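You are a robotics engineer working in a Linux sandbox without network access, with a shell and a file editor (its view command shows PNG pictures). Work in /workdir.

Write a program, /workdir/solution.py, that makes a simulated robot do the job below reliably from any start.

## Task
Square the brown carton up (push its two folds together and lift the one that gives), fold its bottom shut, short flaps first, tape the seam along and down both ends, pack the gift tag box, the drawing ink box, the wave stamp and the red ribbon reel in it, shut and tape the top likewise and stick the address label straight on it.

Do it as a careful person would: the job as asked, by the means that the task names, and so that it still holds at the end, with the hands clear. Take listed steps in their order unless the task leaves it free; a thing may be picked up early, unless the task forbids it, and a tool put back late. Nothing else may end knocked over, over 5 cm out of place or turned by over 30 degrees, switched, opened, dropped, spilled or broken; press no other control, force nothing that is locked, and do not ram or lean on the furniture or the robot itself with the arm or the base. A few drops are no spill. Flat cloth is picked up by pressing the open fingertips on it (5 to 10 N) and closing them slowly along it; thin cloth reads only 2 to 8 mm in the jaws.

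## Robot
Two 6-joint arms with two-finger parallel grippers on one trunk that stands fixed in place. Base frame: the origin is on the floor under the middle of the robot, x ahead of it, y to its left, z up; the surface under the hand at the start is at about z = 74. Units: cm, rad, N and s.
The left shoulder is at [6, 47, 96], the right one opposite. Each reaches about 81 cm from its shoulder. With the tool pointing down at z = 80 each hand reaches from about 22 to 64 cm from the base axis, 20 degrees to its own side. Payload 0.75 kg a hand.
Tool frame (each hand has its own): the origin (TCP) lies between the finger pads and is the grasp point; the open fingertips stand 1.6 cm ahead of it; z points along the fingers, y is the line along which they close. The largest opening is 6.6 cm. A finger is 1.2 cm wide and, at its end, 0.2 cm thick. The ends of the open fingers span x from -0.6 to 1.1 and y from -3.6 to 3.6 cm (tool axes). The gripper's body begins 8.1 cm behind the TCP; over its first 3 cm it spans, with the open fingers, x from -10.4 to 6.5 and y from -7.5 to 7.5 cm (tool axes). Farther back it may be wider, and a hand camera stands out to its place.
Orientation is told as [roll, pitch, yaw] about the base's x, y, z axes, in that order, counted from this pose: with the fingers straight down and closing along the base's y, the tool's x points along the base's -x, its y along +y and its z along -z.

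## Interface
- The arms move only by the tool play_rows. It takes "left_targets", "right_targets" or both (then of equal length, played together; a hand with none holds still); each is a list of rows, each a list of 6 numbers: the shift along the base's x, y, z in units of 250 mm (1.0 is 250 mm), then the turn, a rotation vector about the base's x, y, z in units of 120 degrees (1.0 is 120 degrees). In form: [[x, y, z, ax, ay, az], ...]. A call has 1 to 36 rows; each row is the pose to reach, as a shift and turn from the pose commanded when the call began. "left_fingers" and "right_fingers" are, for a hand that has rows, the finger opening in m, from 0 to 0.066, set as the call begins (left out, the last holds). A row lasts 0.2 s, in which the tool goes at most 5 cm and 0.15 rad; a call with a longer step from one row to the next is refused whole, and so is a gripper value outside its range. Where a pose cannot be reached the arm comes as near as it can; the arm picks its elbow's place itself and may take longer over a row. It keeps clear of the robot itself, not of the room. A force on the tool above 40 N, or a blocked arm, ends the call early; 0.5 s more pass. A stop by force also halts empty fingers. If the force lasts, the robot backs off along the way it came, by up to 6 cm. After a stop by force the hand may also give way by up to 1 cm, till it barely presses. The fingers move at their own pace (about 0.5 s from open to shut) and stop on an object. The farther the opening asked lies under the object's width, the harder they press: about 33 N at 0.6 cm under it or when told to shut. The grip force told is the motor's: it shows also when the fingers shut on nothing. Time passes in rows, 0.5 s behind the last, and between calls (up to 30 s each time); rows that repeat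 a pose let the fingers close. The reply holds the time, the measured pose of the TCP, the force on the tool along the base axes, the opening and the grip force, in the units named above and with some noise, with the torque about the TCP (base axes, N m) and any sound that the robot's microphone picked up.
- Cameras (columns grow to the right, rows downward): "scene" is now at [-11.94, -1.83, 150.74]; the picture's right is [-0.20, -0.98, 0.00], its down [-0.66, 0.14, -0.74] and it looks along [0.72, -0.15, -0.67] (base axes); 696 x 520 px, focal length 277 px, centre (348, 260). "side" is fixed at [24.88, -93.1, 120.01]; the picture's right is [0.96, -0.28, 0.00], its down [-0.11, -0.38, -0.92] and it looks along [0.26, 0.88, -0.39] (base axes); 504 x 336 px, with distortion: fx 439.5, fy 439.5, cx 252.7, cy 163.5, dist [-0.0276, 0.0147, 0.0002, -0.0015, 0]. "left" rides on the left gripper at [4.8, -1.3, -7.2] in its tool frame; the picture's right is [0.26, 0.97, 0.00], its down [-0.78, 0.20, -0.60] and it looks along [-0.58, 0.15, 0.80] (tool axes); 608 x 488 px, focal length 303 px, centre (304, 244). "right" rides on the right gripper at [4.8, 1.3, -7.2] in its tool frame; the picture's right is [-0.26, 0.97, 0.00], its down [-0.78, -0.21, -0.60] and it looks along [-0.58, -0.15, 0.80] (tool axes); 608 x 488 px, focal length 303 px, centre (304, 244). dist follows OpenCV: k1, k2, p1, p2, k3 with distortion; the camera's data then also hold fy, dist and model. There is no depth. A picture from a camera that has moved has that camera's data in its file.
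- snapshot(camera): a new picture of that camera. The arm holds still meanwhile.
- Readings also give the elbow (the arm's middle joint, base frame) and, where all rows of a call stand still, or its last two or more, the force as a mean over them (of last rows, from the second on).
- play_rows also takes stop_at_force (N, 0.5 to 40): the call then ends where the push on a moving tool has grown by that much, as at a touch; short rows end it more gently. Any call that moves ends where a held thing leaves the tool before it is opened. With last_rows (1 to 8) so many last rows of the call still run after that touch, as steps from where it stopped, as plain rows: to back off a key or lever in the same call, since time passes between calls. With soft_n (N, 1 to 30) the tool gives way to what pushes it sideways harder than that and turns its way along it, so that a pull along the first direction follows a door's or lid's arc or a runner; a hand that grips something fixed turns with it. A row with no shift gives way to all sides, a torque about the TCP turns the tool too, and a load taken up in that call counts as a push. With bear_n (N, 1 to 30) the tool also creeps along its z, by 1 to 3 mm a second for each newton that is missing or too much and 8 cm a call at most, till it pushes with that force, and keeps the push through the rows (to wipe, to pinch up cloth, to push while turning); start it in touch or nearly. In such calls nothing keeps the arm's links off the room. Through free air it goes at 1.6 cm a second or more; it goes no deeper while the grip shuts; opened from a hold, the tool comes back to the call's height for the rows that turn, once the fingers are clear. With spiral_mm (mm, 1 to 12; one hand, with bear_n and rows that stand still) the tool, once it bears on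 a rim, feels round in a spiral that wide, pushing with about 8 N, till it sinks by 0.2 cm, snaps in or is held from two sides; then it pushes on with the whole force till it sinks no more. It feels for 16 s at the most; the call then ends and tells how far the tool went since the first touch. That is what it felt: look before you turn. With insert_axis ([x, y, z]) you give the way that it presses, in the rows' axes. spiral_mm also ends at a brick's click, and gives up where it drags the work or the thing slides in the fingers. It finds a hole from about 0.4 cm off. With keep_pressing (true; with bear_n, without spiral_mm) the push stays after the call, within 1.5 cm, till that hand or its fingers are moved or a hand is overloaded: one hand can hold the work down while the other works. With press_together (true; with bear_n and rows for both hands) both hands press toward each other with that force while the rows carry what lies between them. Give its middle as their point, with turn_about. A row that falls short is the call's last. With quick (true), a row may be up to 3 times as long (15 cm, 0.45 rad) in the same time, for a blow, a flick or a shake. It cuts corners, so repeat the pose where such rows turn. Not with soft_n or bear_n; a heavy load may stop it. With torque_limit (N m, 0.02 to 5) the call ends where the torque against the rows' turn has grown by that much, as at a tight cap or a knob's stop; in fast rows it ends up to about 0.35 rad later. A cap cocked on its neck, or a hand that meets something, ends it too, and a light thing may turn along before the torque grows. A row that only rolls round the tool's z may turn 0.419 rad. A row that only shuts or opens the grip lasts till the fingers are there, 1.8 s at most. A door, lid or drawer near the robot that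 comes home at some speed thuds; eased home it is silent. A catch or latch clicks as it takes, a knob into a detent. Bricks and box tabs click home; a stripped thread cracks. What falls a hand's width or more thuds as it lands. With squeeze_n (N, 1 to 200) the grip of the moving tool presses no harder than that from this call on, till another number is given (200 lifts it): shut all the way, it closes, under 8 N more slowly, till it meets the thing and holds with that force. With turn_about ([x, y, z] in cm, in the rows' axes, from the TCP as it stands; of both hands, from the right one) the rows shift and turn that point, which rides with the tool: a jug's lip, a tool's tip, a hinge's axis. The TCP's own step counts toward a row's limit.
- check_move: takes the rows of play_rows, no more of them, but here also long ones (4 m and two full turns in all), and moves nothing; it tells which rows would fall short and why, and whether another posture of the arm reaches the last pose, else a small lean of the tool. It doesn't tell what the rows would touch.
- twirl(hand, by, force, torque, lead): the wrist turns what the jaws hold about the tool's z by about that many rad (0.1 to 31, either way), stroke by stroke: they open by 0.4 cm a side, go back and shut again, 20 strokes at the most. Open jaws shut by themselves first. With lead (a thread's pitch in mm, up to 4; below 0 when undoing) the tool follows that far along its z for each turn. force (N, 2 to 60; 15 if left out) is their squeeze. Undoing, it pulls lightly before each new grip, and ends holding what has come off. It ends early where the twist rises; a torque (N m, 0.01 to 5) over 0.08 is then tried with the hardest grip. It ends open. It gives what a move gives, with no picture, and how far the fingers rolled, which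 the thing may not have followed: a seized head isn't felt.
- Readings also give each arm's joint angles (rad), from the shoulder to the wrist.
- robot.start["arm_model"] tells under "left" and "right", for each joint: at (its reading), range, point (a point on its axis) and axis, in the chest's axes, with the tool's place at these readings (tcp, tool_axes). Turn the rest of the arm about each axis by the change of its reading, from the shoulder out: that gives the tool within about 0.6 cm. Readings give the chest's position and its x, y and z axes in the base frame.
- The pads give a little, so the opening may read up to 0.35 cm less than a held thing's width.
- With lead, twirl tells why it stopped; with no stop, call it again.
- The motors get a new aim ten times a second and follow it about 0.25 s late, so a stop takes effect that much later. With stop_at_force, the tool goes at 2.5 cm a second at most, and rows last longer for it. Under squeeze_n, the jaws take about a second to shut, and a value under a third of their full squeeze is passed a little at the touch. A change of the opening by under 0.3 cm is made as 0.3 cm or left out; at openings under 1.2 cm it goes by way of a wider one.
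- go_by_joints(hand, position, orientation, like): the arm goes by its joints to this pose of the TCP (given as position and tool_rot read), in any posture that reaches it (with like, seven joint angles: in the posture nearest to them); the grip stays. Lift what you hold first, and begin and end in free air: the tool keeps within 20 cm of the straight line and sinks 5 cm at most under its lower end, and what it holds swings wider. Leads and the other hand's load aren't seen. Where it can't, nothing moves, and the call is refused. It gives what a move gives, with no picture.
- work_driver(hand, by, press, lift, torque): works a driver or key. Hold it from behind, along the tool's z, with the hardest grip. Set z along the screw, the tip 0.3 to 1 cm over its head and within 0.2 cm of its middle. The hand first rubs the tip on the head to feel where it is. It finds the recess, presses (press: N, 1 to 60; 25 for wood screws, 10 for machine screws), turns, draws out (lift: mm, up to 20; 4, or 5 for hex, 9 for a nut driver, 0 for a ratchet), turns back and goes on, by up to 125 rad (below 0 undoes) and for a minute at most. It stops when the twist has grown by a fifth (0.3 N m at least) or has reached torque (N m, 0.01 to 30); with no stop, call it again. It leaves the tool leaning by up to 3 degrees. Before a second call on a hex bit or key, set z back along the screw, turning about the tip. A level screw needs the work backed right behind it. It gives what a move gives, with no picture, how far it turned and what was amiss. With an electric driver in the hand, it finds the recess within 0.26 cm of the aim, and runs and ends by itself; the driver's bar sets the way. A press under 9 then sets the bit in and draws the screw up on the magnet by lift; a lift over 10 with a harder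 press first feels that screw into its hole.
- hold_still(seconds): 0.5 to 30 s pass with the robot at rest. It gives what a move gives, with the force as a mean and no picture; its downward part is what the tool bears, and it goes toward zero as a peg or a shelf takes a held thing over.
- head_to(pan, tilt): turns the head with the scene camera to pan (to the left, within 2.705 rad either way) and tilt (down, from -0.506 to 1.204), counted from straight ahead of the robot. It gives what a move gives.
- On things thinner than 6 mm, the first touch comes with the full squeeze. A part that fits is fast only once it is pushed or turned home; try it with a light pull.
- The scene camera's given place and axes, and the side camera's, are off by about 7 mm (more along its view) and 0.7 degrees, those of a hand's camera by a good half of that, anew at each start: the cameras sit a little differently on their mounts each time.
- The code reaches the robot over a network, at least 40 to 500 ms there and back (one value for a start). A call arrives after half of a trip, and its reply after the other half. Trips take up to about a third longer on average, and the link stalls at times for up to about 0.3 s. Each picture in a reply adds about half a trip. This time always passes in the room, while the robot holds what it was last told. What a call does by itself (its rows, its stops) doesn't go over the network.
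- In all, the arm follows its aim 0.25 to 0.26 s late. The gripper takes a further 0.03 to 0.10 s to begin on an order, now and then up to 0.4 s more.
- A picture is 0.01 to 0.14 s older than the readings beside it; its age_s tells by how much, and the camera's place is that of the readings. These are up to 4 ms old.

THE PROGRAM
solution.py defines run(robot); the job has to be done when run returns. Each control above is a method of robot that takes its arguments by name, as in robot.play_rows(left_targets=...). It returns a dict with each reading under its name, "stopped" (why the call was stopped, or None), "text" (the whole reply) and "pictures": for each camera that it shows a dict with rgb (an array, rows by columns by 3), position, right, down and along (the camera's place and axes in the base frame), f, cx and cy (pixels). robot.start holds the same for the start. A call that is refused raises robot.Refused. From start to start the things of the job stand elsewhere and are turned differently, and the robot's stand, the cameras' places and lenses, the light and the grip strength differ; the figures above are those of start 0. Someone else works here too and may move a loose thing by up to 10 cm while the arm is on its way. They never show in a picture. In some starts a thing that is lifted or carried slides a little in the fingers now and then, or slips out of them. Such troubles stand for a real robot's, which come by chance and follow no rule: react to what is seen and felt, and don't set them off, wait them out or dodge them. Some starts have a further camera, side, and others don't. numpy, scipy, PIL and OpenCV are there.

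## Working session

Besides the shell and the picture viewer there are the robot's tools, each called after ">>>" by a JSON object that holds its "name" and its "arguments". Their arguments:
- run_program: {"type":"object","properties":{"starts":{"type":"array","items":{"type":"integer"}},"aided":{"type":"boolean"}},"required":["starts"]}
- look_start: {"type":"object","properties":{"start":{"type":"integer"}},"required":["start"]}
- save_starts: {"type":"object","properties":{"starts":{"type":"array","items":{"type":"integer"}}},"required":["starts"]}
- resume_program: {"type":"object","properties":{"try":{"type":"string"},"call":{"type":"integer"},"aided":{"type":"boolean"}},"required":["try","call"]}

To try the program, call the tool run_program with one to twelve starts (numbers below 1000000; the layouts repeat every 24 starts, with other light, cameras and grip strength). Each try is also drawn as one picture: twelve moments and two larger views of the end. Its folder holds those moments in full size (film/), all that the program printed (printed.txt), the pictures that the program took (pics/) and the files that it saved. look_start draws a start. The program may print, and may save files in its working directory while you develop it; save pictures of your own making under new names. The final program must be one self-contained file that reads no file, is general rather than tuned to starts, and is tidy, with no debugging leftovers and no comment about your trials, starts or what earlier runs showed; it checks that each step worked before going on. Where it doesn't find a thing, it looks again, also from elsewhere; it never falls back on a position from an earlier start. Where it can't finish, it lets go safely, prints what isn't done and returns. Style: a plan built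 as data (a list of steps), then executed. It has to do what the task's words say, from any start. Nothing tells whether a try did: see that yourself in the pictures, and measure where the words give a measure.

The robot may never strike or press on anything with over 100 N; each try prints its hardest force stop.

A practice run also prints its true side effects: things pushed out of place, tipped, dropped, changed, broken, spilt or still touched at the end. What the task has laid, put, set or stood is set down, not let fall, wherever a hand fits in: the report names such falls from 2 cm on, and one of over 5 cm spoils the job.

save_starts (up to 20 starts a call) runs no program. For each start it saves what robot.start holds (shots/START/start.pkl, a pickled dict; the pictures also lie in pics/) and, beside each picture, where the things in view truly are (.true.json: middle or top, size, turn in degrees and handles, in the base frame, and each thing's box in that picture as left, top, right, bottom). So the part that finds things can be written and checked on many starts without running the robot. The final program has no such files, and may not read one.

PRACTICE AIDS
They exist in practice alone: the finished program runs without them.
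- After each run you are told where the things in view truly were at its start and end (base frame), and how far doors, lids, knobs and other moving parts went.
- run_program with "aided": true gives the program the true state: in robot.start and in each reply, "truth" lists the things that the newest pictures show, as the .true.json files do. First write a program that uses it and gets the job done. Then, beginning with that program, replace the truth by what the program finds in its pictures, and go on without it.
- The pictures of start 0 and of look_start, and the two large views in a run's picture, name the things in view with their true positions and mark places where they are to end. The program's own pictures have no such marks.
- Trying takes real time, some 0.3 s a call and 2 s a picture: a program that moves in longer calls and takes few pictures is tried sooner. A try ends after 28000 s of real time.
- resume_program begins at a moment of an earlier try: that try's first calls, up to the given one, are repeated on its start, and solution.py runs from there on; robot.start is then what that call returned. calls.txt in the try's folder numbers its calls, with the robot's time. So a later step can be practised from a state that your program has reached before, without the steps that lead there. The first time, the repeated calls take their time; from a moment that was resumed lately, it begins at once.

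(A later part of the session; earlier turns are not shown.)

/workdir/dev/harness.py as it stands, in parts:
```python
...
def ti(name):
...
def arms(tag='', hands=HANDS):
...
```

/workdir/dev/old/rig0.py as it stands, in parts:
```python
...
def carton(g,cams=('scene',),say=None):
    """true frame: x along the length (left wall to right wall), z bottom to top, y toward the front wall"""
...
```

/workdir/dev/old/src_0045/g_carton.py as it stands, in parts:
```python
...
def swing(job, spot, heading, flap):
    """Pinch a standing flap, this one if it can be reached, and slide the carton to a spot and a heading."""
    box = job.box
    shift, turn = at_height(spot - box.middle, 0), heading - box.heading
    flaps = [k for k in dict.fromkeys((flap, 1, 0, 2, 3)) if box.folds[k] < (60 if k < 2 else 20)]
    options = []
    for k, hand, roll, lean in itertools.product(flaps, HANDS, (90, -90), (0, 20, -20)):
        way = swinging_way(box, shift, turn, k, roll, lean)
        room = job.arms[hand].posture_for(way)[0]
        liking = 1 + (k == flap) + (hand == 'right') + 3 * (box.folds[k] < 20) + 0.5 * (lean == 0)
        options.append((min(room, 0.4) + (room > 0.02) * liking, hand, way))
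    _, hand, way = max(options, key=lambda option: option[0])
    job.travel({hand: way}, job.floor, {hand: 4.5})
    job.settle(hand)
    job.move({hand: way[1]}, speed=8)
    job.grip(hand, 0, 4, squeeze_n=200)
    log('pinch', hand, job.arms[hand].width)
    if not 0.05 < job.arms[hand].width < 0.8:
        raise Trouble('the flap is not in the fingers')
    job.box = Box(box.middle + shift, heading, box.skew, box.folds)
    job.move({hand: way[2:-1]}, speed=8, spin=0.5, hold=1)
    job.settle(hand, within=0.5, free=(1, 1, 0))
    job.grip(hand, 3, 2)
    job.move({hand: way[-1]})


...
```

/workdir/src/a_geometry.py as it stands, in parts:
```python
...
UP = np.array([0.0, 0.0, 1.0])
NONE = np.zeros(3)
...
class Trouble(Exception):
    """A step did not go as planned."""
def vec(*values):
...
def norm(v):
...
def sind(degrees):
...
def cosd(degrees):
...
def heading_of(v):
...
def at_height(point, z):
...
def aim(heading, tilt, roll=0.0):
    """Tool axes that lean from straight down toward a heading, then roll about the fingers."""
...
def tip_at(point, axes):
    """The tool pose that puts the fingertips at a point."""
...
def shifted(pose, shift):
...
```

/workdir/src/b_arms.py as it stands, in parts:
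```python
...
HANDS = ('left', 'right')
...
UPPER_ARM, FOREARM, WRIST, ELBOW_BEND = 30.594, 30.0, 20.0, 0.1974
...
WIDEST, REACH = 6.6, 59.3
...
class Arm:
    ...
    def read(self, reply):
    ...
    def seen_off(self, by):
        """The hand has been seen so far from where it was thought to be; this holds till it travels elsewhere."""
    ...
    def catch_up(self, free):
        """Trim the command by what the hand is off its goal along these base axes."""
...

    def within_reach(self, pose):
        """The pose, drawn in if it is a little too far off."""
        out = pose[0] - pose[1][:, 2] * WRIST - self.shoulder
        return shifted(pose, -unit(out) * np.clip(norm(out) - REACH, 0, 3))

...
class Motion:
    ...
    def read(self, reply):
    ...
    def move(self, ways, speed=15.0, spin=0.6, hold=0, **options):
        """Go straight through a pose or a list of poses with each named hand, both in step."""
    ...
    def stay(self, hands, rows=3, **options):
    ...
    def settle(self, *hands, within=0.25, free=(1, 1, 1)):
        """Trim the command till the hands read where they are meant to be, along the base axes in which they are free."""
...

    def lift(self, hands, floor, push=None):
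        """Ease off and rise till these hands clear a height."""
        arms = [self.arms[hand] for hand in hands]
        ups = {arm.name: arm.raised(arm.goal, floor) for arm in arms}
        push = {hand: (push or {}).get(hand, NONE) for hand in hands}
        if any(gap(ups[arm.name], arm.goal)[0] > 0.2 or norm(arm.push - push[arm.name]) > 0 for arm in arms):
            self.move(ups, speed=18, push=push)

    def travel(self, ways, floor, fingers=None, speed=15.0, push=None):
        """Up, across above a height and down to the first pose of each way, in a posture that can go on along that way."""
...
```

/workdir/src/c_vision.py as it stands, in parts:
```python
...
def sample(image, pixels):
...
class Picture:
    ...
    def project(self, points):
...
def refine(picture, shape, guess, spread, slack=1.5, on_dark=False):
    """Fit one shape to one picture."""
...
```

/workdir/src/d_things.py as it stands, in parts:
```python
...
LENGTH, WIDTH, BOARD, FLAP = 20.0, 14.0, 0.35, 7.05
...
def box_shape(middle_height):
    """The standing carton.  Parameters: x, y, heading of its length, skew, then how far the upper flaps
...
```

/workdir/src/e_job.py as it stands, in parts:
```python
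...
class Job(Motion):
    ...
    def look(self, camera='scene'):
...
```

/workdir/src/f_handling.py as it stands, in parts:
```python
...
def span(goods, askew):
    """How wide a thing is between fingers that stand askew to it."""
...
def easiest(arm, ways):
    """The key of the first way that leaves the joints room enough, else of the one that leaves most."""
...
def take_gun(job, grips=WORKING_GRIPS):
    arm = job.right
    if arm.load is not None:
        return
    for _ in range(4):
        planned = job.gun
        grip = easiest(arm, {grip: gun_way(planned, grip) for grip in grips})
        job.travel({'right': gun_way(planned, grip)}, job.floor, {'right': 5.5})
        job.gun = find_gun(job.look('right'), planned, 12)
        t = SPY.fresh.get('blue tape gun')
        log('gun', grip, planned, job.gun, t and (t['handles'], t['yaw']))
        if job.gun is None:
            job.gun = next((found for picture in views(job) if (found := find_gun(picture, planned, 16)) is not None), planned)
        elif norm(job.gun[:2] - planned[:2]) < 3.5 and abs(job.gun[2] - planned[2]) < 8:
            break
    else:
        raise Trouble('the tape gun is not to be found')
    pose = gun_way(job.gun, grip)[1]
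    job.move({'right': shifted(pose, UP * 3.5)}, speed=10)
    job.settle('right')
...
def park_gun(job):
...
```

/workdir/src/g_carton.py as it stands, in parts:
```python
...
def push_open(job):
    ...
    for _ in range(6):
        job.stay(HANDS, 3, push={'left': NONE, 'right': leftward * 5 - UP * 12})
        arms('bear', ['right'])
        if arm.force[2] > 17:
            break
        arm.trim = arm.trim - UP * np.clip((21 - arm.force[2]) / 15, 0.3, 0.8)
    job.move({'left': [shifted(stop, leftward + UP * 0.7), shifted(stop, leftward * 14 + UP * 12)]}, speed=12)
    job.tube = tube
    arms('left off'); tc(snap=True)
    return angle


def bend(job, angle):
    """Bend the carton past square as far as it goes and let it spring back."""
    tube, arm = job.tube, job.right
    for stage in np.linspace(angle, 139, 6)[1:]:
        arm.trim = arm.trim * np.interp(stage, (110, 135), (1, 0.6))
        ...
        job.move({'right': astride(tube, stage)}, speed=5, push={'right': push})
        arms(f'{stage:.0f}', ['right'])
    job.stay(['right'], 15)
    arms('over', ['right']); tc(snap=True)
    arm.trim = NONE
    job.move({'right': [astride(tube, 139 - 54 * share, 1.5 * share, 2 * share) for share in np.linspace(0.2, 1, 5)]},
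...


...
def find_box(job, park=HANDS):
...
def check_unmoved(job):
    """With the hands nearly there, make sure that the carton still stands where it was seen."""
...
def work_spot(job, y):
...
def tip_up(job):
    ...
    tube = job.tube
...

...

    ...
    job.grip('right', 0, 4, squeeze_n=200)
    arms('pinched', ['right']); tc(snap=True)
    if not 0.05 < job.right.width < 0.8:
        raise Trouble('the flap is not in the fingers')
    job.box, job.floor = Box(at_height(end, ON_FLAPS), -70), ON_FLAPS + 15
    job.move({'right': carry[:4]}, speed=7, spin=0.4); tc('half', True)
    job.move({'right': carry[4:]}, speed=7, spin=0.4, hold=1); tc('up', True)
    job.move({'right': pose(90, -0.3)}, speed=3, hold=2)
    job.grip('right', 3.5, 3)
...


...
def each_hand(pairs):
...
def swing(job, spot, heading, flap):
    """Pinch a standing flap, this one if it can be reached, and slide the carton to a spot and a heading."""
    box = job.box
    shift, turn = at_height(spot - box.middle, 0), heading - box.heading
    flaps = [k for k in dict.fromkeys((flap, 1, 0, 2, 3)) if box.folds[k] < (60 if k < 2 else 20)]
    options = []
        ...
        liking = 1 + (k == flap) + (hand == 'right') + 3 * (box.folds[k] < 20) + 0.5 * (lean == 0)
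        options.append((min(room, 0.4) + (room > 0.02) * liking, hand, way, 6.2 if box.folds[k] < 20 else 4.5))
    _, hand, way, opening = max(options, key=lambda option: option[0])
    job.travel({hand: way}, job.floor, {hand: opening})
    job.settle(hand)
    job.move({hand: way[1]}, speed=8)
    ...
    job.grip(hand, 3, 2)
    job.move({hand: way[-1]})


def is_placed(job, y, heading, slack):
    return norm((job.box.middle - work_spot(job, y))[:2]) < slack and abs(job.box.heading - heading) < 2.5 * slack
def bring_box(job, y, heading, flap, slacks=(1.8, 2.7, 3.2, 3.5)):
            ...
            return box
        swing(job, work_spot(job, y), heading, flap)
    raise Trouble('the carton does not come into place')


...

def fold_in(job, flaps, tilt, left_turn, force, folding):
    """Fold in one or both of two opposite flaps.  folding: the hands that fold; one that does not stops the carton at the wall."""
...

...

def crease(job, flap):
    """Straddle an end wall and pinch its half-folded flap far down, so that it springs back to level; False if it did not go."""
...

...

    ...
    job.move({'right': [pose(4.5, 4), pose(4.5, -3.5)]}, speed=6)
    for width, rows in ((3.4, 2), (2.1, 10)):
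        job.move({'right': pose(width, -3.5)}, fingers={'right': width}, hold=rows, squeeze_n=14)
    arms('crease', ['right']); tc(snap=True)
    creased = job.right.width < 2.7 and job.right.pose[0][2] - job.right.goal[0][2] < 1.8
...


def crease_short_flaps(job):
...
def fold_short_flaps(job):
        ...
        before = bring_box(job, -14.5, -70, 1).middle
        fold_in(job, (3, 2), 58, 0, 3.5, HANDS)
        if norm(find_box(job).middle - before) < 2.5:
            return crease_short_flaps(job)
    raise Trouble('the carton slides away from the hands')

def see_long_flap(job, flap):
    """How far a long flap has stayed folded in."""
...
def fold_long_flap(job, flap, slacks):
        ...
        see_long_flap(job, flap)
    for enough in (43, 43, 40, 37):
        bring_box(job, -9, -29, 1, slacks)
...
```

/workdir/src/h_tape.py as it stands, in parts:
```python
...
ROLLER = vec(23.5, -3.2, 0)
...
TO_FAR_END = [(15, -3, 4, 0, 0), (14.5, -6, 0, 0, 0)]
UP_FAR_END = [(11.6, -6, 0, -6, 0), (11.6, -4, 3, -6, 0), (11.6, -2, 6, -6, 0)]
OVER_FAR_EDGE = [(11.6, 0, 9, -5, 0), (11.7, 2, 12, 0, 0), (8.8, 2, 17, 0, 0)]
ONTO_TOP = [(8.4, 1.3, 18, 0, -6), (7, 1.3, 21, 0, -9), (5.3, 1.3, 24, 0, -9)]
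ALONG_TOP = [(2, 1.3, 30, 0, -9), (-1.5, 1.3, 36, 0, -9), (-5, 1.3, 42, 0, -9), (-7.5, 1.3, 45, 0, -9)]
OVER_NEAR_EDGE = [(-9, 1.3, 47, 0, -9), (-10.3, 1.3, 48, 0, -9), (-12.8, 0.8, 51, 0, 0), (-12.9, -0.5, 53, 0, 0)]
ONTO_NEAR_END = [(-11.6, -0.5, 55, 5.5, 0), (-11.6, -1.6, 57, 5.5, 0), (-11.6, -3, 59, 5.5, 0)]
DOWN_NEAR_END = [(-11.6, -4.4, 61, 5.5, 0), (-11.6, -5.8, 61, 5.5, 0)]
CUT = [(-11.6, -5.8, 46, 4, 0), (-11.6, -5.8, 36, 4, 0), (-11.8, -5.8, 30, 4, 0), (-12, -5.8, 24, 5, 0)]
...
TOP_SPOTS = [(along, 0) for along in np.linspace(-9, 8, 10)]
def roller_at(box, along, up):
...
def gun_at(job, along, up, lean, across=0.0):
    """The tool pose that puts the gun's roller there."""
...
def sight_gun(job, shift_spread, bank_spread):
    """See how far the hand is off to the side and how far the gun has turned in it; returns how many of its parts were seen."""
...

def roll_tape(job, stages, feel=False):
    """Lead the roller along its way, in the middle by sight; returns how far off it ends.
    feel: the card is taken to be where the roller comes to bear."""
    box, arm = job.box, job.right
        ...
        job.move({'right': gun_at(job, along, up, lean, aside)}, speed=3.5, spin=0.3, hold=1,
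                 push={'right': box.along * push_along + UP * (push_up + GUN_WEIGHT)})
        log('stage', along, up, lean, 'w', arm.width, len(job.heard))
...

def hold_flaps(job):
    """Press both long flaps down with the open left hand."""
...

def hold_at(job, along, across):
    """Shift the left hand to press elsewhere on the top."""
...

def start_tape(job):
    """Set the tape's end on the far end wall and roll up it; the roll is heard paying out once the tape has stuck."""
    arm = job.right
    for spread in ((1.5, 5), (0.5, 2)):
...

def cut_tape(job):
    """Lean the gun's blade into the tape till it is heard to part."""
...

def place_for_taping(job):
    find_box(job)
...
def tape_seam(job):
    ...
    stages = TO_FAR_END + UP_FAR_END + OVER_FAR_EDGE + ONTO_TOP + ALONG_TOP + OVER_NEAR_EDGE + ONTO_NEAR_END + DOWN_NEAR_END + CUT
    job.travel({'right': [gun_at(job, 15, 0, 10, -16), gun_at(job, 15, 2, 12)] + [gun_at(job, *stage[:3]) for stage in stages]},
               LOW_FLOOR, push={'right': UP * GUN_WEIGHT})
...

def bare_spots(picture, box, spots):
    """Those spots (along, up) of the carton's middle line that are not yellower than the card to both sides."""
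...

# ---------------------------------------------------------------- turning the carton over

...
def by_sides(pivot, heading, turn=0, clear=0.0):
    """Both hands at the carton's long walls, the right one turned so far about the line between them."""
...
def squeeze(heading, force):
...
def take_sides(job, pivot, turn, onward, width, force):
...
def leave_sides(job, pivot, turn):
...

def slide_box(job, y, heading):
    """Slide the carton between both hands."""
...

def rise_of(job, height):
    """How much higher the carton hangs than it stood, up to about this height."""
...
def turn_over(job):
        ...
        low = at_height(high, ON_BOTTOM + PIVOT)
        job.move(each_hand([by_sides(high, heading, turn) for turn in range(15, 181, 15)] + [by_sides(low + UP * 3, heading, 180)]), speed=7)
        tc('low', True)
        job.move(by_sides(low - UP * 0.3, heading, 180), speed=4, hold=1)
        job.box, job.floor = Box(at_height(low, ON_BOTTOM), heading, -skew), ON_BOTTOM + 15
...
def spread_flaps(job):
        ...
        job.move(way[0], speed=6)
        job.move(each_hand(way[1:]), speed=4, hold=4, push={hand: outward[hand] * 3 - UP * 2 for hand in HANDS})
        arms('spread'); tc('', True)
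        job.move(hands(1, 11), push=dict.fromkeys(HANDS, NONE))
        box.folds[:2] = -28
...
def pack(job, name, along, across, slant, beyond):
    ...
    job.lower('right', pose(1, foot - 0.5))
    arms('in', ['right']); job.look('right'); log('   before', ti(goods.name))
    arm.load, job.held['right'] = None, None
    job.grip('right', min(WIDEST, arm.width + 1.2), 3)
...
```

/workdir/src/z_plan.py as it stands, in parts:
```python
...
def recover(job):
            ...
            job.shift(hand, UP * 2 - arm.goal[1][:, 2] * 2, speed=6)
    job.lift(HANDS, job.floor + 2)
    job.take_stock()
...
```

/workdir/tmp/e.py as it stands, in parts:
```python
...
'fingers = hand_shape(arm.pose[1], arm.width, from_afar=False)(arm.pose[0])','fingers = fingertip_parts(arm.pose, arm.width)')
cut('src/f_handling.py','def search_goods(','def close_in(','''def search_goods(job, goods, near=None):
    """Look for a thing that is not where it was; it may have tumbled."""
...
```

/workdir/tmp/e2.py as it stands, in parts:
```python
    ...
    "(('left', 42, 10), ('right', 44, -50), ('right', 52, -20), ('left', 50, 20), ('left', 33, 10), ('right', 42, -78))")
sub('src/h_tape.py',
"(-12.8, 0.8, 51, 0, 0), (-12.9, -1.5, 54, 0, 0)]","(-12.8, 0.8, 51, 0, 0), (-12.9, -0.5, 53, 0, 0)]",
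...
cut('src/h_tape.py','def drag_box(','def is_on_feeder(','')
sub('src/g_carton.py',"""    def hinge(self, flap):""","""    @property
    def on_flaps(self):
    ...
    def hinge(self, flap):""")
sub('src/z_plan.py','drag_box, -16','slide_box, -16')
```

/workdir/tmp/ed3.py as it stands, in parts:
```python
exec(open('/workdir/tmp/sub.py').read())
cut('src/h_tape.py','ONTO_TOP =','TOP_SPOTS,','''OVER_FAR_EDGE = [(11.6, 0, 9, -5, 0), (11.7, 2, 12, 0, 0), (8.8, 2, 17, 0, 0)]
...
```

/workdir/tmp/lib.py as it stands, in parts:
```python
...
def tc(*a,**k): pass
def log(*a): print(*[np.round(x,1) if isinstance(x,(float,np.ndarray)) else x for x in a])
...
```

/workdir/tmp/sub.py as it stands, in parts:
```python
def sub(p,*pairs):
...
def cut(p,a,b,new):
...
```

```bash
cd /workdir; for r in 091 092; do grep -H "TROUBLE" runs/${r}_*/log.txt | grep -i "long\|tape the" | sed 's/runs\///; s/_[a-z_]*start/ /; s/\/log.txt:/ /' | cut -c1-150; done; grep -H "flaps (" runs/092_*/log.txt | sed 's/runs\///; s/_[a-z_]*start/ /; s/\/log.txt:/ /' | cut -c1-100 | head -60
```

```text
091 13 1137 TROUBLE in tape the top : the flaps do not lie flat ['tape_seam:2083', 'hold_flaps:2010']
091 19 570 TROUBLE in fold the near long bottom flap : the flaps do not give ['fold_long_flap:1913', 'fold_in:1847', 'keep_up:1829']
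091 19 659 TROUBLE in tape the bottom : the flaps do not lie flat ['tape_seam:2083', 'hold_flaps:2010']
091 20 1375 TROUBLE in tape the top : stopped in row 1 (right hand): the held thing left the tool; the commanded pose is now the measured one ['tape_s
091 21 1744 TROUBLE in tape the top : nothing is felt under the fingers ['tape_seam:2083', 'hold_flaps:2009', 'press:425']
091 9 567 TROUBLE in fold the far long bottom flap : the flap is not in the fingers ['fold_long_flap:1912', 'bring_box:1795', 'swing:1778']
091 9 1262 TROUBLE in tape the top : stopped in row 4 (right hand): the held thing left the tool; the commanded pose is now the measured one ['tape_se
092 14 675 TROUBLE in fold the near long bottom flap : stopped in row 5 (left hand): the arm was blocked (hand on something outside); the commanded po
092 14 688 TROUBLE in fold the near long bottom flap : the right hand cannot reach [45. -10. 101.] ['fold_long_flap:1916', 'bring_box:1799', 'swing:17
092 14 697 TROUBLE in fold the near long bottom flap : the right hand cannot reach [45. -10. 101.] ['fold_long_flap:1916', 'bring_box:1799', 'swing:17
092 14 706 TROUBLE in fold the near long bottom flap : the right hand cannot reach [45. -10. 101.] ['fold_long_flap:1916', 'bring_box:1799', 'swing:17
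092 17 580 TROUBLE in fold the near long bottom flap : stopped in row 2 (left hand): the arm was blocked (hand on something outside); the commanded po
092 18 494 TROUBLE in fold the near long bottom flap : the flaps do not give ['fold_long_flap:1917', 'fold_in:1851', 'keep_up:1833']
092 18 575 TROUBLE in tape the bottom : stopped in row 2 (right hand): the held thing left the tool; the commanded pose is now the measured one ['tape
092 18 603 TROUBLE in tape the bottom : stopped in row 2 (right hand): the held thing left the tool; the commanded pose is now the measured one ['tape
092 21 589 TROUBLE in fold the far long bottom flap : the flaps do not give ['fold_long_flap:1917', 'fold_in:1851', 'keep_up:1833']
092 22 439 TROUBLE in fold the near long bottom flap : stopped in row 2 (left hand): the arm was blocked (hand on something outside); the commanded po
092 23 529 TROUBLE in fold the far long bottom flap : the flaps do not give ['fold_long_flap:1917', 'fold_in:1851', 'keep_up:1833']
092 23 552 TROUBLE in fold the far long bottom flap : the flap is not in the fingers ['fold_long_flap:1916', 'bring_box:1799', 'swing:1782']
092 4 532 TROUBLE in fold the near long bottom flap : the flaps do not give ['fold_long_flap:1917', 'fold_in:1851', 'keep_up:1833']
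092 4 642 TROUBLE in tape the bottom : the right arm cannot follow its path at [62. -14. 107.] ['tape_seam:2104', 'start_tape:2044', 'roll_tape:1994']
092 6 513 TROUBLE in fold the near long bottom flap : the flaps do not give ['fold_long_flap:1917', 'fold_in:1851', 'keep_up:1833']
092 6 522 TROUBLE in fold the near long bottom flap : the right hand cannot reach [43. -13. 100.] ['fold_long_flap:1916', 'bring_box:1799', 'swing:177
092 6 528 TROUBLE in fold the near long bottom flap : the right hand cannot reach [43. -13. 100.] ['fold_long_flap:1916', 'bring_box:1799', 'swing:177
092 6 534 TROUBLE in fold the near long bottom flap : the right hand cannot reach [43. -13. 100.] ['fold_long_flap:1916', 'bring_box:1799', 'swing:177
092 10 536 flaps (-22, 79) (0, 81) (25, 85) (54, 96) (75, 93)
092 10 536 flaps (-1, 96) (0, 96) (31, 63) (50, 61) (75, 60)
092 10 579 flaps (-25, 66) (0, 71) (31, 81) (52, 92) (73, 88)
092 10 579 flaps (-23, 79) (0, 84) (25, 86) (52, 92) (75, 94)
092 10 1248 flaps (-20, 75) (0, 79) (25, 83) (52, 96) (74, 90)
092 10 1248 flaps (-27, 97) (-21, 86) (25, 60) (50, 58) (76, 56)
092 10 1282 flaps (-25, 63) (0, 64) (25, 86) (52, 98) (73, 94)
092 14 688 flaps (-22, 83) (9, 97) (11, 98) (50, 88) (75, 90)
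092 14 697 flaps (-22, 83) (9, 97) (11, 97) (49, 89) (75, 90)
092 14 706 flaps (-22, 83) (9, 97) (11, 98) (49, 88) (75, 90)
092 16 650 flaps (-23, 77) (0, 78) (22, 84) (49, 89) (74, 90)
092 16 650 flaps (-24, 69) (1, 89) (24, 67) (49, 61) (73, 61)
092 16 688 flaps (-25, 68) (0, 67) (25, 84) (55, 91) (74, 89)
092 16 1230 flaps (-24, 78) (0, 80) (25, 84) (52, 94) (74, 92)
092 16 1230 flaps (-25, 94) (-23, 94) (25, 60) (50, 58) (75, 57)
092 16 1259 flaps (-25, 63) (0, 65) (25, 84) (50, 95) (74, 91)
092 17 592 flaps (-22, 80) (3, 93) (24, 83) (49, 84) (75, 85)
092 17 649 flaps (-22, 72) (0, 75) (25, 80) (51, 91) (74, 86)
092 17 649 flaps (-28, 74) (2, 91) (27, 64) (50, 59) (75, 58)
092 17 683 flaps (-25, 68) (5, 68) (27, 87) (52, 97) (74, 92)
092 17 1298 flaps (-24, 72) (0, 77) (25, 82) (52, 97) (74, 90)
092 17 1298 flaps (-27, 98) (-24, 94) (25, 56) (50, 52) (76, 53)
092 17 1334 flaps (-25, 57) (0, 58) (25, 84) (51, 99) (73, 93)
092 18 503 flaps (-18, 80) (-3, 82) (24, 96) (50, 87) (75, 89)
092 18 528 flaps (-18, 76) (3, 78) (25, 82) (53, 93) (74, 89)
092 18 528 flaps (-2, 93) (-1, 93) (26, 64) (46, 66) (76, 64)
092 18 558 flaps (-25, 70) (-4, 69) (25, 85) (51, 94) (74, 91)
092 18 1161 flaps (-20, 73) (0, 75) (25, 80) (53, 94) (74, 86)
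092 18 1161 flaps (-28, 94) (-22, 85) (25, 59) (50, 57) (76, 55)
092 18 1192 flaps (-25, 63) (0, 65) (25, 88) (51, 100) (72, 94)
092 2 440 flaps (-23, 79) (0, 81) (25, 84) (53, 96) (74, 91)
092 2 440 flaps (-24, 82) (1, 95) (22, 77) (50, 63) (75, 62)
092 2 466 flaps (-25, 74) (0, 71) (27, 84) (52, 94) (75, 89)
092 2 987 flaps (-24, 75) (0, 78) (25, 84) (51, 99) (74, 92)
092 2 987 flaps (-25, 98) (-22, 90) (25, 58) (50, 56) (75, 55)
092 2 1015 flaps (-25, 68) (0, 70) (25, 86) (51, 99) (73, 94)
092 21 564 flaps (-22, 77) (0, 80) (25, 86) (52, 97) (74, 91)
092 21 564 flaps (1, 97) (2, 98) (2, 98) (50, 62) (75, 61)
092 21 598 flaps (-25, 60) (12, 90) (12, 91) (50, 53) (75, 50)
092 21 624 flaps (-26, 53) (0, 54) (24, 78) (51, 88) (73, 84)
092 21 1493 flaps (-22, 76) (0, 77) (25, 84) (52, 100) (74, 91)
092 21 1493 flaps (-27, 100) (-25, 92) (25, 56) (50, 55) (75, 52)
092 21 1524 flaps (-25, 58) (0, 61) (25, 86) (50, 100) (73, 93)
092 22 448 flaps (-22, 84) (10, 96) (13, 95) (50, 89) (75, 90)
092 22 492 flaps (-22, 81) (0, 83) (25, 87) (53, 98) (74, 95)
092 22 492 flaps (-24, 82) (1, 97) (23, 77) (50, 65) (76, 66)
092 22 519 flaps (-25, 74) (0, 72) (24, 87) (52, 96) (74, 91)
092 22 1028 flaps (-26, 77) (0, 81) (25, 86) (52, 99) (74, 92)
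092 22 1028 flaps (-26, 99) (-25, 99) (25, 60) (50, 58) (76, 58)
092 22 1057 flaps (-25, 64) (0, 65) (25, 87) (51, 98) (73, 94)
092 23 506 flaps (-20, 78) (0, 79) (25, 84) (52, 96) (74, 91)
092 23 506 flaps (-24, 80) (0, 96) (25, 75) (50, 64) (76, 63)
092 23 538 flaps (-24, 72) (6, 95) (7, 95) (50, 61) (75, 60)
092 23 565 flaps (-25, 70) (1, 70) (29, 90) (47, 96) (74, 91)
092 23 590 flaps (-25, 72) (-1, 71) (27, 87) (52, 98) (73, 94)
092 23 1122 flaps (-26, 76) (0, 80) (25, 85) (52, 100) (74, 93)
092 23 1122 flaps (-23, 100) (-21, 98) (25, 55) (50, 52) (77, 54)
092 23 1151 flaps (-25, 59) (0, 61) (25, 85) (52, 98) (73, 93)
092 4 542 flaps (-20, 79) (9, 91) (10, 91) (50, 84) (76, 86)
092 4 566 flaps (-21, 74) (0, 76) (25, 80) (51, 93) (74, 88)
```

```bash
cd /workdir; python3 tmp/fe.py 092 2>&1 | cut -c1-170 | head -40; cat tmp/hf.py
```

```text
092/10  668 g33 [ 0.1] -6.6 F11    | -4.8 F 9 r  | -1.9 F 9 r  |  0.5 F 6    |  | 8.9 r
092/10 1348 g33 [ 0.0] -6.2 F11 r  | -3.9 F10 sr | -1.8 F 9 r  |  0.6 F 5 r  |  | 8.3 
092/16  743 g33 [ 0.1] -6.6 F11    | -4.8 F 8 r  | -2.1 F 5 r  |  0.4 F 4 rr |  | 9.0 
092/16 1315 g33 [ 0.3] -6.2 F 7 r  | -4.1 F 9 sr | -1.8 F 9 r  |  0.6 F 5    |  | 8.4 
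092/17  750 g33 [ 0.2] -6.1 F11    | -4.0 F 9 r  | -1.9 F 7 r  |  1.2 F 1 r  |  | 8.5 
092/17 1400 g33 [-0.1] -6.7 F11 r  | -4.5 F 9 rsr| -2.2 F 9 r  |  0.0 F 8 r  |  | 8.5 r
092/18  682 g22 [ 0.1] -7.0 F10    | -4.9 F10    | -3.0 F 7    | [-1.0] -7.3 F12    | -5.1 F 9 r  | -2.9 F 7 r  | -0.7 F 6 r  |  | 8.0 r
092/18 1248 g22 [-0.1] -6.8 F 8 r  | -4.6 F 7    | -2.5 F 8    |  0.1 F 6    |  | 8.5 sr
092/2   519 g33 [ 0.3] -7.0 F11    | -4.8 F 9 r  | -2.4 F 8 r  | -0.2 F 4 r  |  | 9.0 r
092/2  1067 g33 [ 0.2] -7.0 F10 r  | -4.7 F10 rsr| -2.5 F 8 r  | -0.4 F 4 r  |  | 8.8 r
092/21  683 g23 [ 0.0] -7.1 F10    | -5.0 F 8    | -2.5 F 9    | [-1.2] -7.2 F11    | -5.0 F10 r  | -2.9 F10 r  | -0.8 F 5 r  |  | 7.8 r
092/21  832 g23 [ 0.5] -6.7 F10    | -4.6 F11    | -2.5 F 6    | [-0.6] -6.9 F11    | -4.8 F10 r  | -2.6 F 6 r  | -0.2 F 4    |  | 7.7 r
092/21  995 g23 [ 0.5] -6.7 F11    | -4.6 F 9    | -2.3 F 5    | [-0.7] -7.0 F10    | -4.6 F10 r  | -2.5 F 5 r  |  0.3 F 4    |  | 8.0 r
092/21 1577 g23 [-0.6] -7.7 F 7 r  | -5.5 F 8    | -3.2 F 8    | -0.8 F 8    |  | 8.9 sr
092/22  568 g33 [-0.4] -6.7 F11    | -4.9 F 9 r  | -2.5 F 7 r  |  0.2 F 5 r  |  | 8.6 r
092/22 1108 g33 [-0.5] -7.1 F 7 r  | -5.1 F 9 rsr| -2.6 F 9 r  | -0.2 F 6 r  |  | 8.5 r
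092/23  641 g33 [-0.1] -7.0 F12    | -5.2 F 6 r  | -2.2 F 8 r  | -0.5 F 4 r  |  | 8.7 r
092/23 1204 g33 [-0.4] -6.9 F10 r  | -4.7 F10 rsr| -2.6 F 9 r  | -0.4 F 6 r  |  | 8.6 r
092/4   765 g20 [-0.4] -7.4 F11    | -5.1 F10    | -2.8 F 9    | [-1.5] -7.5 F12    | -5.2 F12    | -3.1 F 8 r  | -0.2 F 7 r  |  | 7.6 
092/4   991 g20 [-0.1] -7.0 F10    | -4.8 F 8    | -2.7 F 6    | [-1.4] -7.0 F11    | -4.8 F10 r  | -2.8 F 8 r  |  0.4 F 4 r  |  | 7.4 
092/4  1164 g20 [-0.4] -7.5 F12    | -5.0 F12    | -2.6 F11    | [-1.6] -7.5 F13    | -5.0 F13 r  | -2.8 F10 r  | -0.5 F 9 r  |  | 7.2 r
092/4  1753 g20 [-0.6] -6.8 F10 r  | -4.4 F 8    | -2.2 F 9    |  0.1 F 4    |  | 7.8 sr
092/8   561 g27 [ 0.3] -6.0 F10    | -3.9 F 9 r  | -2.0 F 6 r  |  1.2 F 1 r  |  | 8.5 
092/8  1127 g27 [ 0.1] -7.1 F11 r  | -4.8 F 9 rsr| -2.5 F 8 r  | -0.4 F 6 r  |  | 8.9 r
exec(open('/workdir/tmp/lib.py').read())
from multiprocessing import Pool
def one(a):
    r,s=a; out=[]
    S=shots(r,s); L=[float(l.split()[0]) for l in open(rundir(r,s)+'/log.txt') if re.match(r'\d+ held ',l)]
    for t in L:
        E=[e for e in S if abs(e['t']-t)<1.5 and e['camera']=='scene']
        if not E: continue
        job,pic=replay(E[-1]); job.box.folds[:]=90
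        fit=fit_box(pic,job.box,12,30); v=fit.values; row=[]
        for flap in (0,1):
            which=np.arange(4)==flap
            fs=[refine(pic,box_shape(job.box.middle[2]),vec(*v[:4],*np.where(which,f,90)),(1,1,3,3,*which*10)) for f in (52,90)]
            row.append(' '.join(f'{f.values[4+flap]:3.0f}:{f.edges*100:3.0f}' for f in fs))
        tr=true_carton(E[-1]['truth']); out.append(f'{r}/{s} {t:.0f} '+' | '.join(row)+'  '+str([x for x in tr[3].items() if 30<x[1]<86]))
    return out
with Pool(4) as p:
    for o in p.map(one,[(92,s) for s in (4,18,21,2,8,10,16,17,22,23)]+[(91,s) for s in (9,11,13,14,15,19,20)]):
        for l in o: print(l)
```

```bash
cd /workdir; cat > tmp/e93.py <<'EOF'
exec(open('/workdir/tmp/sub.py').read())
G='src/g_carton.py'; H='src/h_tape.py'
cut(G,'def fold_in(','def crease(','''# How a hand that does not fold holds the carton by its flap: (the flap's angle, share of the way up it, push downward).
AT_WALL, CLAMPED = (0, 0, 0), (92, 1, 9)


def fold_in(job, flaps, tilt, left_turn, force, folding, brace=AT_WALL):
    """Fold in one or both of two opposite flaps; False if they do not give.  folding: the hands that fold."""
    hinges, (braced_angle, braced_share, bearing) = dict(zip(HANDS, map(job.box.hinge, flaps))), brace
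    rests = {hand: min(job.box.folds[flap], 0 if hand in folding else braced_angle) for hand, flap in zip(HANDS, flaps)}
    first = min(rests[hand] for hand in folding)

    def on_flap(hand, angle, clear=0.4, share=1.0):
        (hinge, outward), radius = hinges[hand], np.interp(angle, (0, 60, 95), (5.8, 4.9, 4.6)) * share
        return tip_at(hinge + UP * (radius * cosd(angle) + clear * sind(angle)) - outward * (radius * sind(angle) - clear * cosd(angle)),
                      aim(heading_of(-outward) + left_turn * (hand == 'left'), tilt))

    def hands(angle, clear=0.4, drift=NONE, braced=braced_angle):
        return {hand: shifted(on_flap(hand, angle, clear), drift) if hand in folding else on_flap(hand, braced, clear - 0.1, braced_share)
                for hand in HANDS}

    def pushes(angle, pressing):
        return {hand: -pressing * outward * cosd(angle) - UP * (pressing * sind(angle) if hand in folding else bearing)
                for hand, (_, outward) in hinges.items()}

    def lag(hand):
        return (job.arms[hand].pose[0] - job.arms[hand].goal[0]) @ hinges[hand][1]

    def keep_up():
        """Trim the commands till the soft joints have caught up; False if they are held back."""
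        for _ in range(3):
            if sum(map(lag, HANDS)) > 3 or max(norm(arm.force) for arm in job.arms.values()) > min(32, 13 + 2.2 * force):
                return False
            if max(map(lag, HANDS)) < 0.5:
                break
            for hand, arm in job.arms.items():
                arm.catch_up((1, 1, hand in folding))
            job.stay(HANDS, 2)
        return True

    outside = {hand: on_flap(hand, rests[hand], 3) for hand in HANDS}
    job.travel(each_hand([outside, hands(first), hands(45), hands(98)]), job.floor, {'right': 5.4, 'left': 0 if left_turn else 5.4})
    job.settle(*HANDS)
    check_unmoved(job)
    job.move(hands(first), speed=6, push=pushes(first, 0))
    for angle in [*np.arange(75, first, -15)[::-1], 98]:
        drift = sum((hinges[hand][1] * max(0, lag(hand)) for hand in HANDS if hand not in folding), NONE)
        job.move(hands(angle, drift=drift * (angle < 70)), speed=4, hold=1, push=pushes(angle, force * np.interp(angle - first, (0, 35), (0.3, 1))))
        giving = angle > 90 or keep_up()
        tc(f'fold {angle:.0f} {brace[0]:.0f}', bool(job.box.on_flaps and left_turn and 20 < angle < 70))
        for arm in job.arms.values():
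            arm.trim = arm.trim * np.interp(angle, (30, 45, 60, 75), (1, 0.75, 0.5, 0)) * giving
        if not giving:
            log('no give')
            job.move(outside, speed=6, push=dict.fromkeys(HANDS, NONE))
            return False
    job.stay(HANDS, 10)
    arms('folded')
    job.move(each_hand([hands(angle, clear, braced=min(angle, braced_angle)) for angle, clear in ((70, 1.5), (45, 2))]),
             speed=8, push=dict.fromkeys(HANDS, NONE))
    job.box.folds[[flap for hand, flap in zip(HANDS, flaps) if hand in folding]] = 50
    return True


''')
sub(G,'''        fold_in(job, (3, 2), 58, 0, 3.5, HANDS)
        if norm(find_box(job).middle - before) < 2.5:
            return crease_short_flaps(job)
    raise Trouble('the carton slides away from the hands')''','''        if fold_in(job, (3, 2), 58, 0, 3.5, HANDS) and norm(find_box(job).middle - before) < 2.5:
            return crease_short_flaps(job)
    raise Trouble('the short flaps do not fold')''')
cut(G,'    for enough in (43, 43, 40, 37):',None,'''    for enough, braced in ((43, True), (43, False), (40, True), (40, False), (37, True)):
        box = bring_box(job, -9, -29, 1, slacks)
        other = box.folds[1 - flap]
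        # The empty carton on its flaps tips easily: it is held higher up, or held down.
        brace = AT_WALL if not (braced and box.on_flaps) else (other + 10, 0.43, 0) if other < 35 else CLAMPED
        fold_in(job, (0, 1), 52, 25, 9.5 if box.on_flaps else 7.5, (HANDS[flap],), brace)
        if see_long_flap(job, flap) > enough:
            return
    raise Trouble('a long flap still stands')
''')
# swing
sub(G,'''    """Pinch a standing flap, this one if it can be reached, and slide the carton to a spot and a heading."""''',
'''    """Pinch a standing flap, this one if it can be reached, and slide the carton to a spot and a heading; False if none can."""''',
'box.folds[k] < (60 if k < 2 else 20)]','box.folds[k] < (30 if k < 2 else 20)]',
'''        options.append((min(room, 0.4) + (room > 0.02) * liking, hand, way, 6.2 if box.folds[k] < 20 else 4.5))
    _, hand, way, opening = max(options, key=lambda option: option[0])
    job.travel({hand: way}, job.floor, {hand: opening})
''','''        options.append((min(room, 0.4) + (room > 0.02) * liking, hand, way))
    merit, hand, way = max(options, key=lambda option: option[0], default=(-1, None, None))
    if merit < -0.05:
        return False
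    job.travel({hand: way}, job.floor, {hand: 6.2})
''','''    job.move({hand: way[-1]})

''','''    job.move({hand: way[-1]})
    return True

''','''        swing(job, work_spot(job, y), heading, flap)
''','''        if not swing(job, work_spot(job, y), heading, flap):
            slide(job, y, heading, 7)
''',
"    arms('left off'); tc(snap=True)\n","",
"    job.stay(['right'], 15)\n    arms('over', ['right']); tc(snap=True)\n","    job.stay(['right'], 17)\n",
"    arms('pinched', ['right']); tc(snap=True)\n","",
"""    job.move({'right': carry[:4]}, speed=7, spin=0.4); tc('half', True)
    job.move({'right': carry[4:]}, speed=7, spin=0.4, hold=1); tc('up', True)
""","""    job.move({'right': carry}, speed=7, spin=0.4, hold=3)
""",
"((3.4, 2), (2.1, 10))","((3.4, 2), (2.1, 12))","arms('crease', ['right']); tc(snap=True)","arms('crease', ['right'])")
sub(G,"merit, hand, way = max","best, hand, way = max","if merit < -0.05","if best < -0.05")
# slide
cut(H,'def slide_box(','def rise_of(','''def slide(job, y, heading, force):
    """Slide the carton between both hands."""
    box = job.box
    shift, turn = at_height(work_spot(job, y) - box.middle, 0), heading - box.heading
    pivot, roll = (box.middle - UP * 2, 0) if box.on_flaps else (box.top - UP * 1.5, 180)
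    stages = [(pivot + shift * share, box.heading + turn * share, roll) for share in (1 / 3, 2 / 3, 1)]
    take_sides(job, pivot, roll, [by_sides(*stage) for stage in stages], WIDEST, force)
    for stage in stages:
        job.move(by_sides(*stage), speed=6, push=squeeze(stage[1], force))
    arms('slid')
    box.middle, box.heading = box.middle + shift, heading
    leave_sides(job, pivot + shift, roll)


def slide_box(job, y, heading):
    for force, slack in ((4, 2.5), (7, 2.5), (9, 3.5), (9, 4.5), (12, 4.5), (12, 4.5)):
        box = find_box(job)
        if norm(work_spot(job, y)[:2] - box.middle[:2]) < slack and abs(heading - box.heading) < 7:
            return
        slide(job, y, heading, force)
    raise Trouble('the carton does not come into place')


''')
sub(H,"""speed=7)
        tc('low', True)
""","""speed=7)
""","hold=4, push={hand: outward[hand] * 3 - UP * 2 for hand in HANDS})\n        arms('spread'); tc('', True)\n","hold=6, push={hand: outward[hand] * 3 - UP * 2 for hand in HANDS})\n",
"    arms('in', ['right']); job.look('right'); log('   before', ti(goods.name))\n","    arms('in', ['right'])\n")
# taping
sub(H,'''def roll_tape(job, stages, feel=False):
    """Lead the roller along its way, in the middle by sight; returns how far off it ends.
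    feel: the card is taken to be where the roller comes to bear."""''','''def roll_tape(job, stages, feel=False, firmness=1.0):
    """Lead the roller along its way, in the middle by sight; returns how far off it ends.
    feel: the card is taken to be where the roller comes to bear.  firmness: a factor on the push along the carton."""''',
"push={'right': box.along * push_along + UP","push={'right': box.along * push_along * firmness + UP")
cut(H,'def hold_flaps(','def hold_at(','''def looks_raised(picture, box, flap, margin):
    """Does a long flap look more as if it were half open than shut?"""
    which = np.arange(4) == flap
    half_open, shut = (refine(picture, box_shape(box.middle[2]), vec(*box.middle[:2], box.heading, box.skew, *np.where(which, fold, 90)),
                              (1, 1, 3, 3, *which * 10)) for fold in (52, 90))
    log('raised?', flap, half_open.values[4 + flap], half_open.edges * 100, shut.edges * 100)
    return half_open.values[4 + flap] < 70 and half_open.edges > shut.edges + margin


def hold_flaps(job):
    """Press both long flaps down with the open left hand; where it misses one, again and more to that side."""
    aside = 0.0
    for margin in (0.05, 0.07, 0.09, 0.11):
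        box, floor = job.box, job.floor
        pose = tip_at(box.top - box.along * 4 + box.across * aside, aim(box.heading - 28, 45))
        job.travel({'left': [shifted(pose, UP * 7), pose]}, floor, {'left': WIDEST})
        job.settle('left')
        job.move({'left': shifted(pose, UP * 1.5)}, speed=5, push={'left': -UP * 7})
        job.move({'left': pose}, speed=3, hold=3, push={'left': -UP * 12})
        height = job.left.pose[0][2] - pose[0][2]
        log('held', height, job.left.force)
        if height > 1.6:
            raise Trouble('the flaps do not lie flat')
        job.left.seen_off(-UP * height)
        box.folds[:] = 90
        box, picture = find_box(job, park=()), job.look()
        raised = [flap for flap in (0, 1) if looks_raised(picture, box, flap, margin)]
        if not raised:
            return
        aside += 1.3 * ((0 in raised) - (1 in raised))
        job.floor = floor
        job.shift('left', UP * 7, speed=8, push={'left': NONE})
    raise Trouble('a long flap is not held down')


''')
cut(H,'def start_tape(','def cut_tape(','''def looseness(arm):
    """How much more the gun gives way in this grip than in the hardest one."""
    return 33 / np.clip(arm.squeeze, 18, 33) - 1


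def pays_out(job, stages, **options):
    """Lead the roller on; True if the roll is heard paying out meanwhile."""
    job.heard = []
    roll_tape(job, stages, **options)
    return 'rip' in job.heard


def start_tape(job):
    """Set the tape's end on the far end wall and roll up it, more firmly each time, till the tape pays out all the way."""
    arm = job.right
    for spread in ((1.5, 5), (0.5, 2)):
        job.move({'right': gun_at(job, 15, 2, 12)}, speed=10)
        job.settle('right')
        if sight_gun(job, *spread) < 2:
            raise Trouble('the tape gun is not to be seen in the hand')
    arm.bearing = (ROLLER - job.gun_hold[0]) @ job.gun_hold[1]
    for firmness in 1.3 * looseness(arm) + vec(1.1, 1.5, 1.9, 2.3):
        log('firmness', firmness, arm.squeeze)
        roll_tape(job, TO_FAR_END + UP_FAR_END[:1], firmness=firmness)
        if all([pays_out(job, [stage], firmness=firmness) for stage in UP_FAR_END[1:]]):
            return firmness
    raise Trouble('the tape does not stick')


def cross_far_edge(job, firmness):
    """Lift the roller onto the top; higher, if it stays behind the edge."""
    for _ in range(3):
        if roll_tape(job, OVER_FAR_EDGE, firmness=firmness) @ job.box.along < 1.5:
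            return
        job.right.trim = NONE
        job.right.seen_off(-UP)
    raise Trouble('the roller does not come over the edge')


def cross_near_edge(job):
    """Set the roller on the near end just below the top; higher, if the roll is not heard paying out."""
    roll_tape(job, TO_NEAR_EDGE)
    job.right.seen_off(-(UP + job.box.along) * 2 * looseness(job.right))
    roll_tape(job, OVER_NEAR_EDGE)
    for _ in range(3):
        if pays_out(job, ONTO_NEAR_END, feel=True):
            return
        job.right.seen_off(-UP * 0.9)


''')
sub(H,"OVER_NEAR_EDGE = [(-9, 1.3, 47, 0, -9), (-10.3, 1.3, 48, 0, -9), (-12.8","TO_NEAR_EDGE = [(-9, 1.3, 47, 0, -9), (-10.3, 1.3, 48, 0, -9)]\nOVER_NEAR_EDGE = [(-12.8")
cut(H,'def place_for_taping(','    job.travel({\'right\': [gun_at(job, 15, 0, 10, -16)','''def get_ready_to_tape(job):
    """Have the gun in the hand, and the carton where the gun reaches round its far end."""
    for force, reach in ((4, 57), (7, 57), (9, 57.5), (12, 58), (12, 58.5)):
        find_box(job)
        if is_placed(job, -9, -29, 4.5):
            take_gun(job)
            log('span', job.right.span(gun_at(job, *TO_FAR_END[0][:3])))
            if job.right.span(gun_at(job, *TO_FAR_END[0][:3])) < reach:
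                return
        if job.right.load is not None:
            park_gun(job)
            find_box(job)
        slide(job, -10, -29, force)
    raise Trouble('the carton does not come into place')


def tape_seam(job):
    get_ready_to_tape(job)
    stages = (TO_FAR_END + UP_FAR_END + OVER_FAR_EDGE + ONTO_TOP + ALONG_TOP
              + TO_NEAR_EDGE + OVER_NEAR_EDGE + ONTO_NEAR_END + DOWN_NEAR_END + CUT)
''')
sub(H,"    start_tape(job)\n    cross_far_edge(job)\n","    cross_far_edge(job, start_tape(job))\n")
cut(H,'def bare_spots(','# ---------------------------------------------------------------- turning the carton over','''def seam_hues(picture, box, spots):
    """For each spot (along, up) of the carton's middle line, the hues to its one side, on it and to its other side."""
    offsets = np.add.outer((-5, 0, 5), np.linspace(-0.7, 0.7, 5))[..., None] * box.across
    return np.array([sample(picture.hue, picture.project(roller_at(box, *spot) + offsets)).mean(1) for spot in spots])


def bare_spots(picture, box, spots):
    """Those spots that are not yellower than the card to both sides."""
    blues = seam_hues(picture, box, spots)[..., 1]
    log('blues', *[round(100 * (middle - min(left, right))) for left, middle, right in blues])
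    return [spot for spot, (left, middle, right) in zip(spots, blues) if middle > min(left, right) - 0.12]


def far_end_redness(job):
    """How much redder than the card beside it the middle of the far end is, as the right hand's camera sees it."""
    box = job.box
    lookouts = {(along, across): [(roller_at(box, along, 5) + box.across * across, aim(box.heading + turn, tilt))]
                for along, across, turn, tilt in ((16, -8, 140, 25), (15, -10, 130, 28), (14, -12, 120, 32))}
    job.travel({'right': lookouts[easiest(job.right, lookouts)]}, job.floor, {'right': WIDEST})
    reds = seam_hues(job.look('right'), box, [(LENGTH / 2 + BOARD, up) for up in (-1.5, -2.2, -2.9)])[..., 0]
    log('reds', *[round(100 * (middle - max(left, right)), 1) for left, middle, right in reds])
    return np.mean([middle - max(left, right) for left, middle, right in reds])


def check_tape(job, put_away):
    """The tape has to lie along the seam and reach down both ends; if it does not, tape once more."""
    for depth, redness in ((5.0, 0.02), (3.2, 0.01), (3.2, 0.0)):
        box, picture = find_box(job), job.look()
        near_end = [(-LENGTH / 2 - BOARD, -depth + above) for above in (0, 0.7, 1.5)]
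        if all(len(bare_spots(picture, box, spots)) <= 1 for spots in (TOP_SPOTS, near_end)) and far_end_redness(job) > redness:
            return
        tape_seam(job)
        put_away(job)
    raise Trouble('the tape did not cover the seam')


''')
sub('src/b_arms.py','''    def within_reach(self, pose):''','''    def span(self, pose):
        """How far from the shoulder the wrist is at a pose."""
        return norm(pose[0] - pose[1][:, 2] * WRIST - self.shoulder)

    def within_reach(self, pose):''',
"def lift(self, hands, floor, push=None):","def lift(self, hands, floor, push=None, speed=18.0):","self.move(ups, speed=18, push=push)","self.move(ups, speed, push=push)")
sub('src/z_plan.py',"job.lift(HANDS, job.floor + 2)","job.lift(HANDS, job.floor + 2, speed=7)")
sub('src/f_handling.py',"""        t = SPY.fresh.get('blue tape gun')
        log('gun', grip, planned, job.gun, t and (t['handles'], t['yaw']))
""","""        log('gun', grip, planned, job.gun)
""")
EOF
python3 tmp/e93.py && grep -n "tc(.*True\|snap=True\|SPY" src/*.py; grep -n "log(\|arms(\|tc(\|tg(" src/*.py | grep -v "^[^:]*:[0-9]*: *\(log\|arms\|tc\|tg\)(" | grep -v "np.log"; cat tmp/lib.py | head -20
```

```text
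import glob,json,pickle,time,sys
for f in sorted(glob.glob('/workdir/src/*.py')): exec(compile(open(f).read(),f,'exec'))
np.set_printoptions(precision=2,suppress=True,linewidth=170)
def load(png):
    j=json.load(open(png[:-4]+'.json')); j['rgb']=cv2.imread(png)[...,::-1]; return j
def truth(s):
    T={}
    for f in glob.glob(f'/workdir/shots/{s}/pics/*.true.json'):
        t=json.load(open(f))
        for e in (t if isinstance(t,list) else t.get('things',t)): T[e['name']]=e
    return T
def draw(pic,parts,sc=3,pad=12,size=None,im=None,text=''):
    px=np.vstack([pic.project(p) for _,p in parts]); lo=np.floor(px.min(0)-pad).astype(int); hi=np.ceil(px.max(0)+pad).astype(int)
    if size:
        m=(lo+hi)//2; r=int((hi-lo).max()/2); lo=m-r; hi=m+r; sc=size/(2*r)
    src=(pic.rgb if im is None else np.dstack([im*255]*3))[...,::-1]
    M=np.float32([[sc,0,(-lo[0])*sc],[0,sc,(-lo[1])*sc]]); o=cv2.warpAffine(np.ascontiguousarray(src),M,(size,size) if size else tuple(((hi-lo)*sc).astype(int)),flags=cv2.INTER_CUBIC)
    o=(255*(o.clip(0,255)/255)**.75).astype(np.uint8)
    for n,rows in outline_samples(pic,parts).items():
        P=px[rows[:,0].astype(int)]*(1-rows[:,2:3])+px[rows[:,1].astype(int)]*rows[:,2:3]
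```

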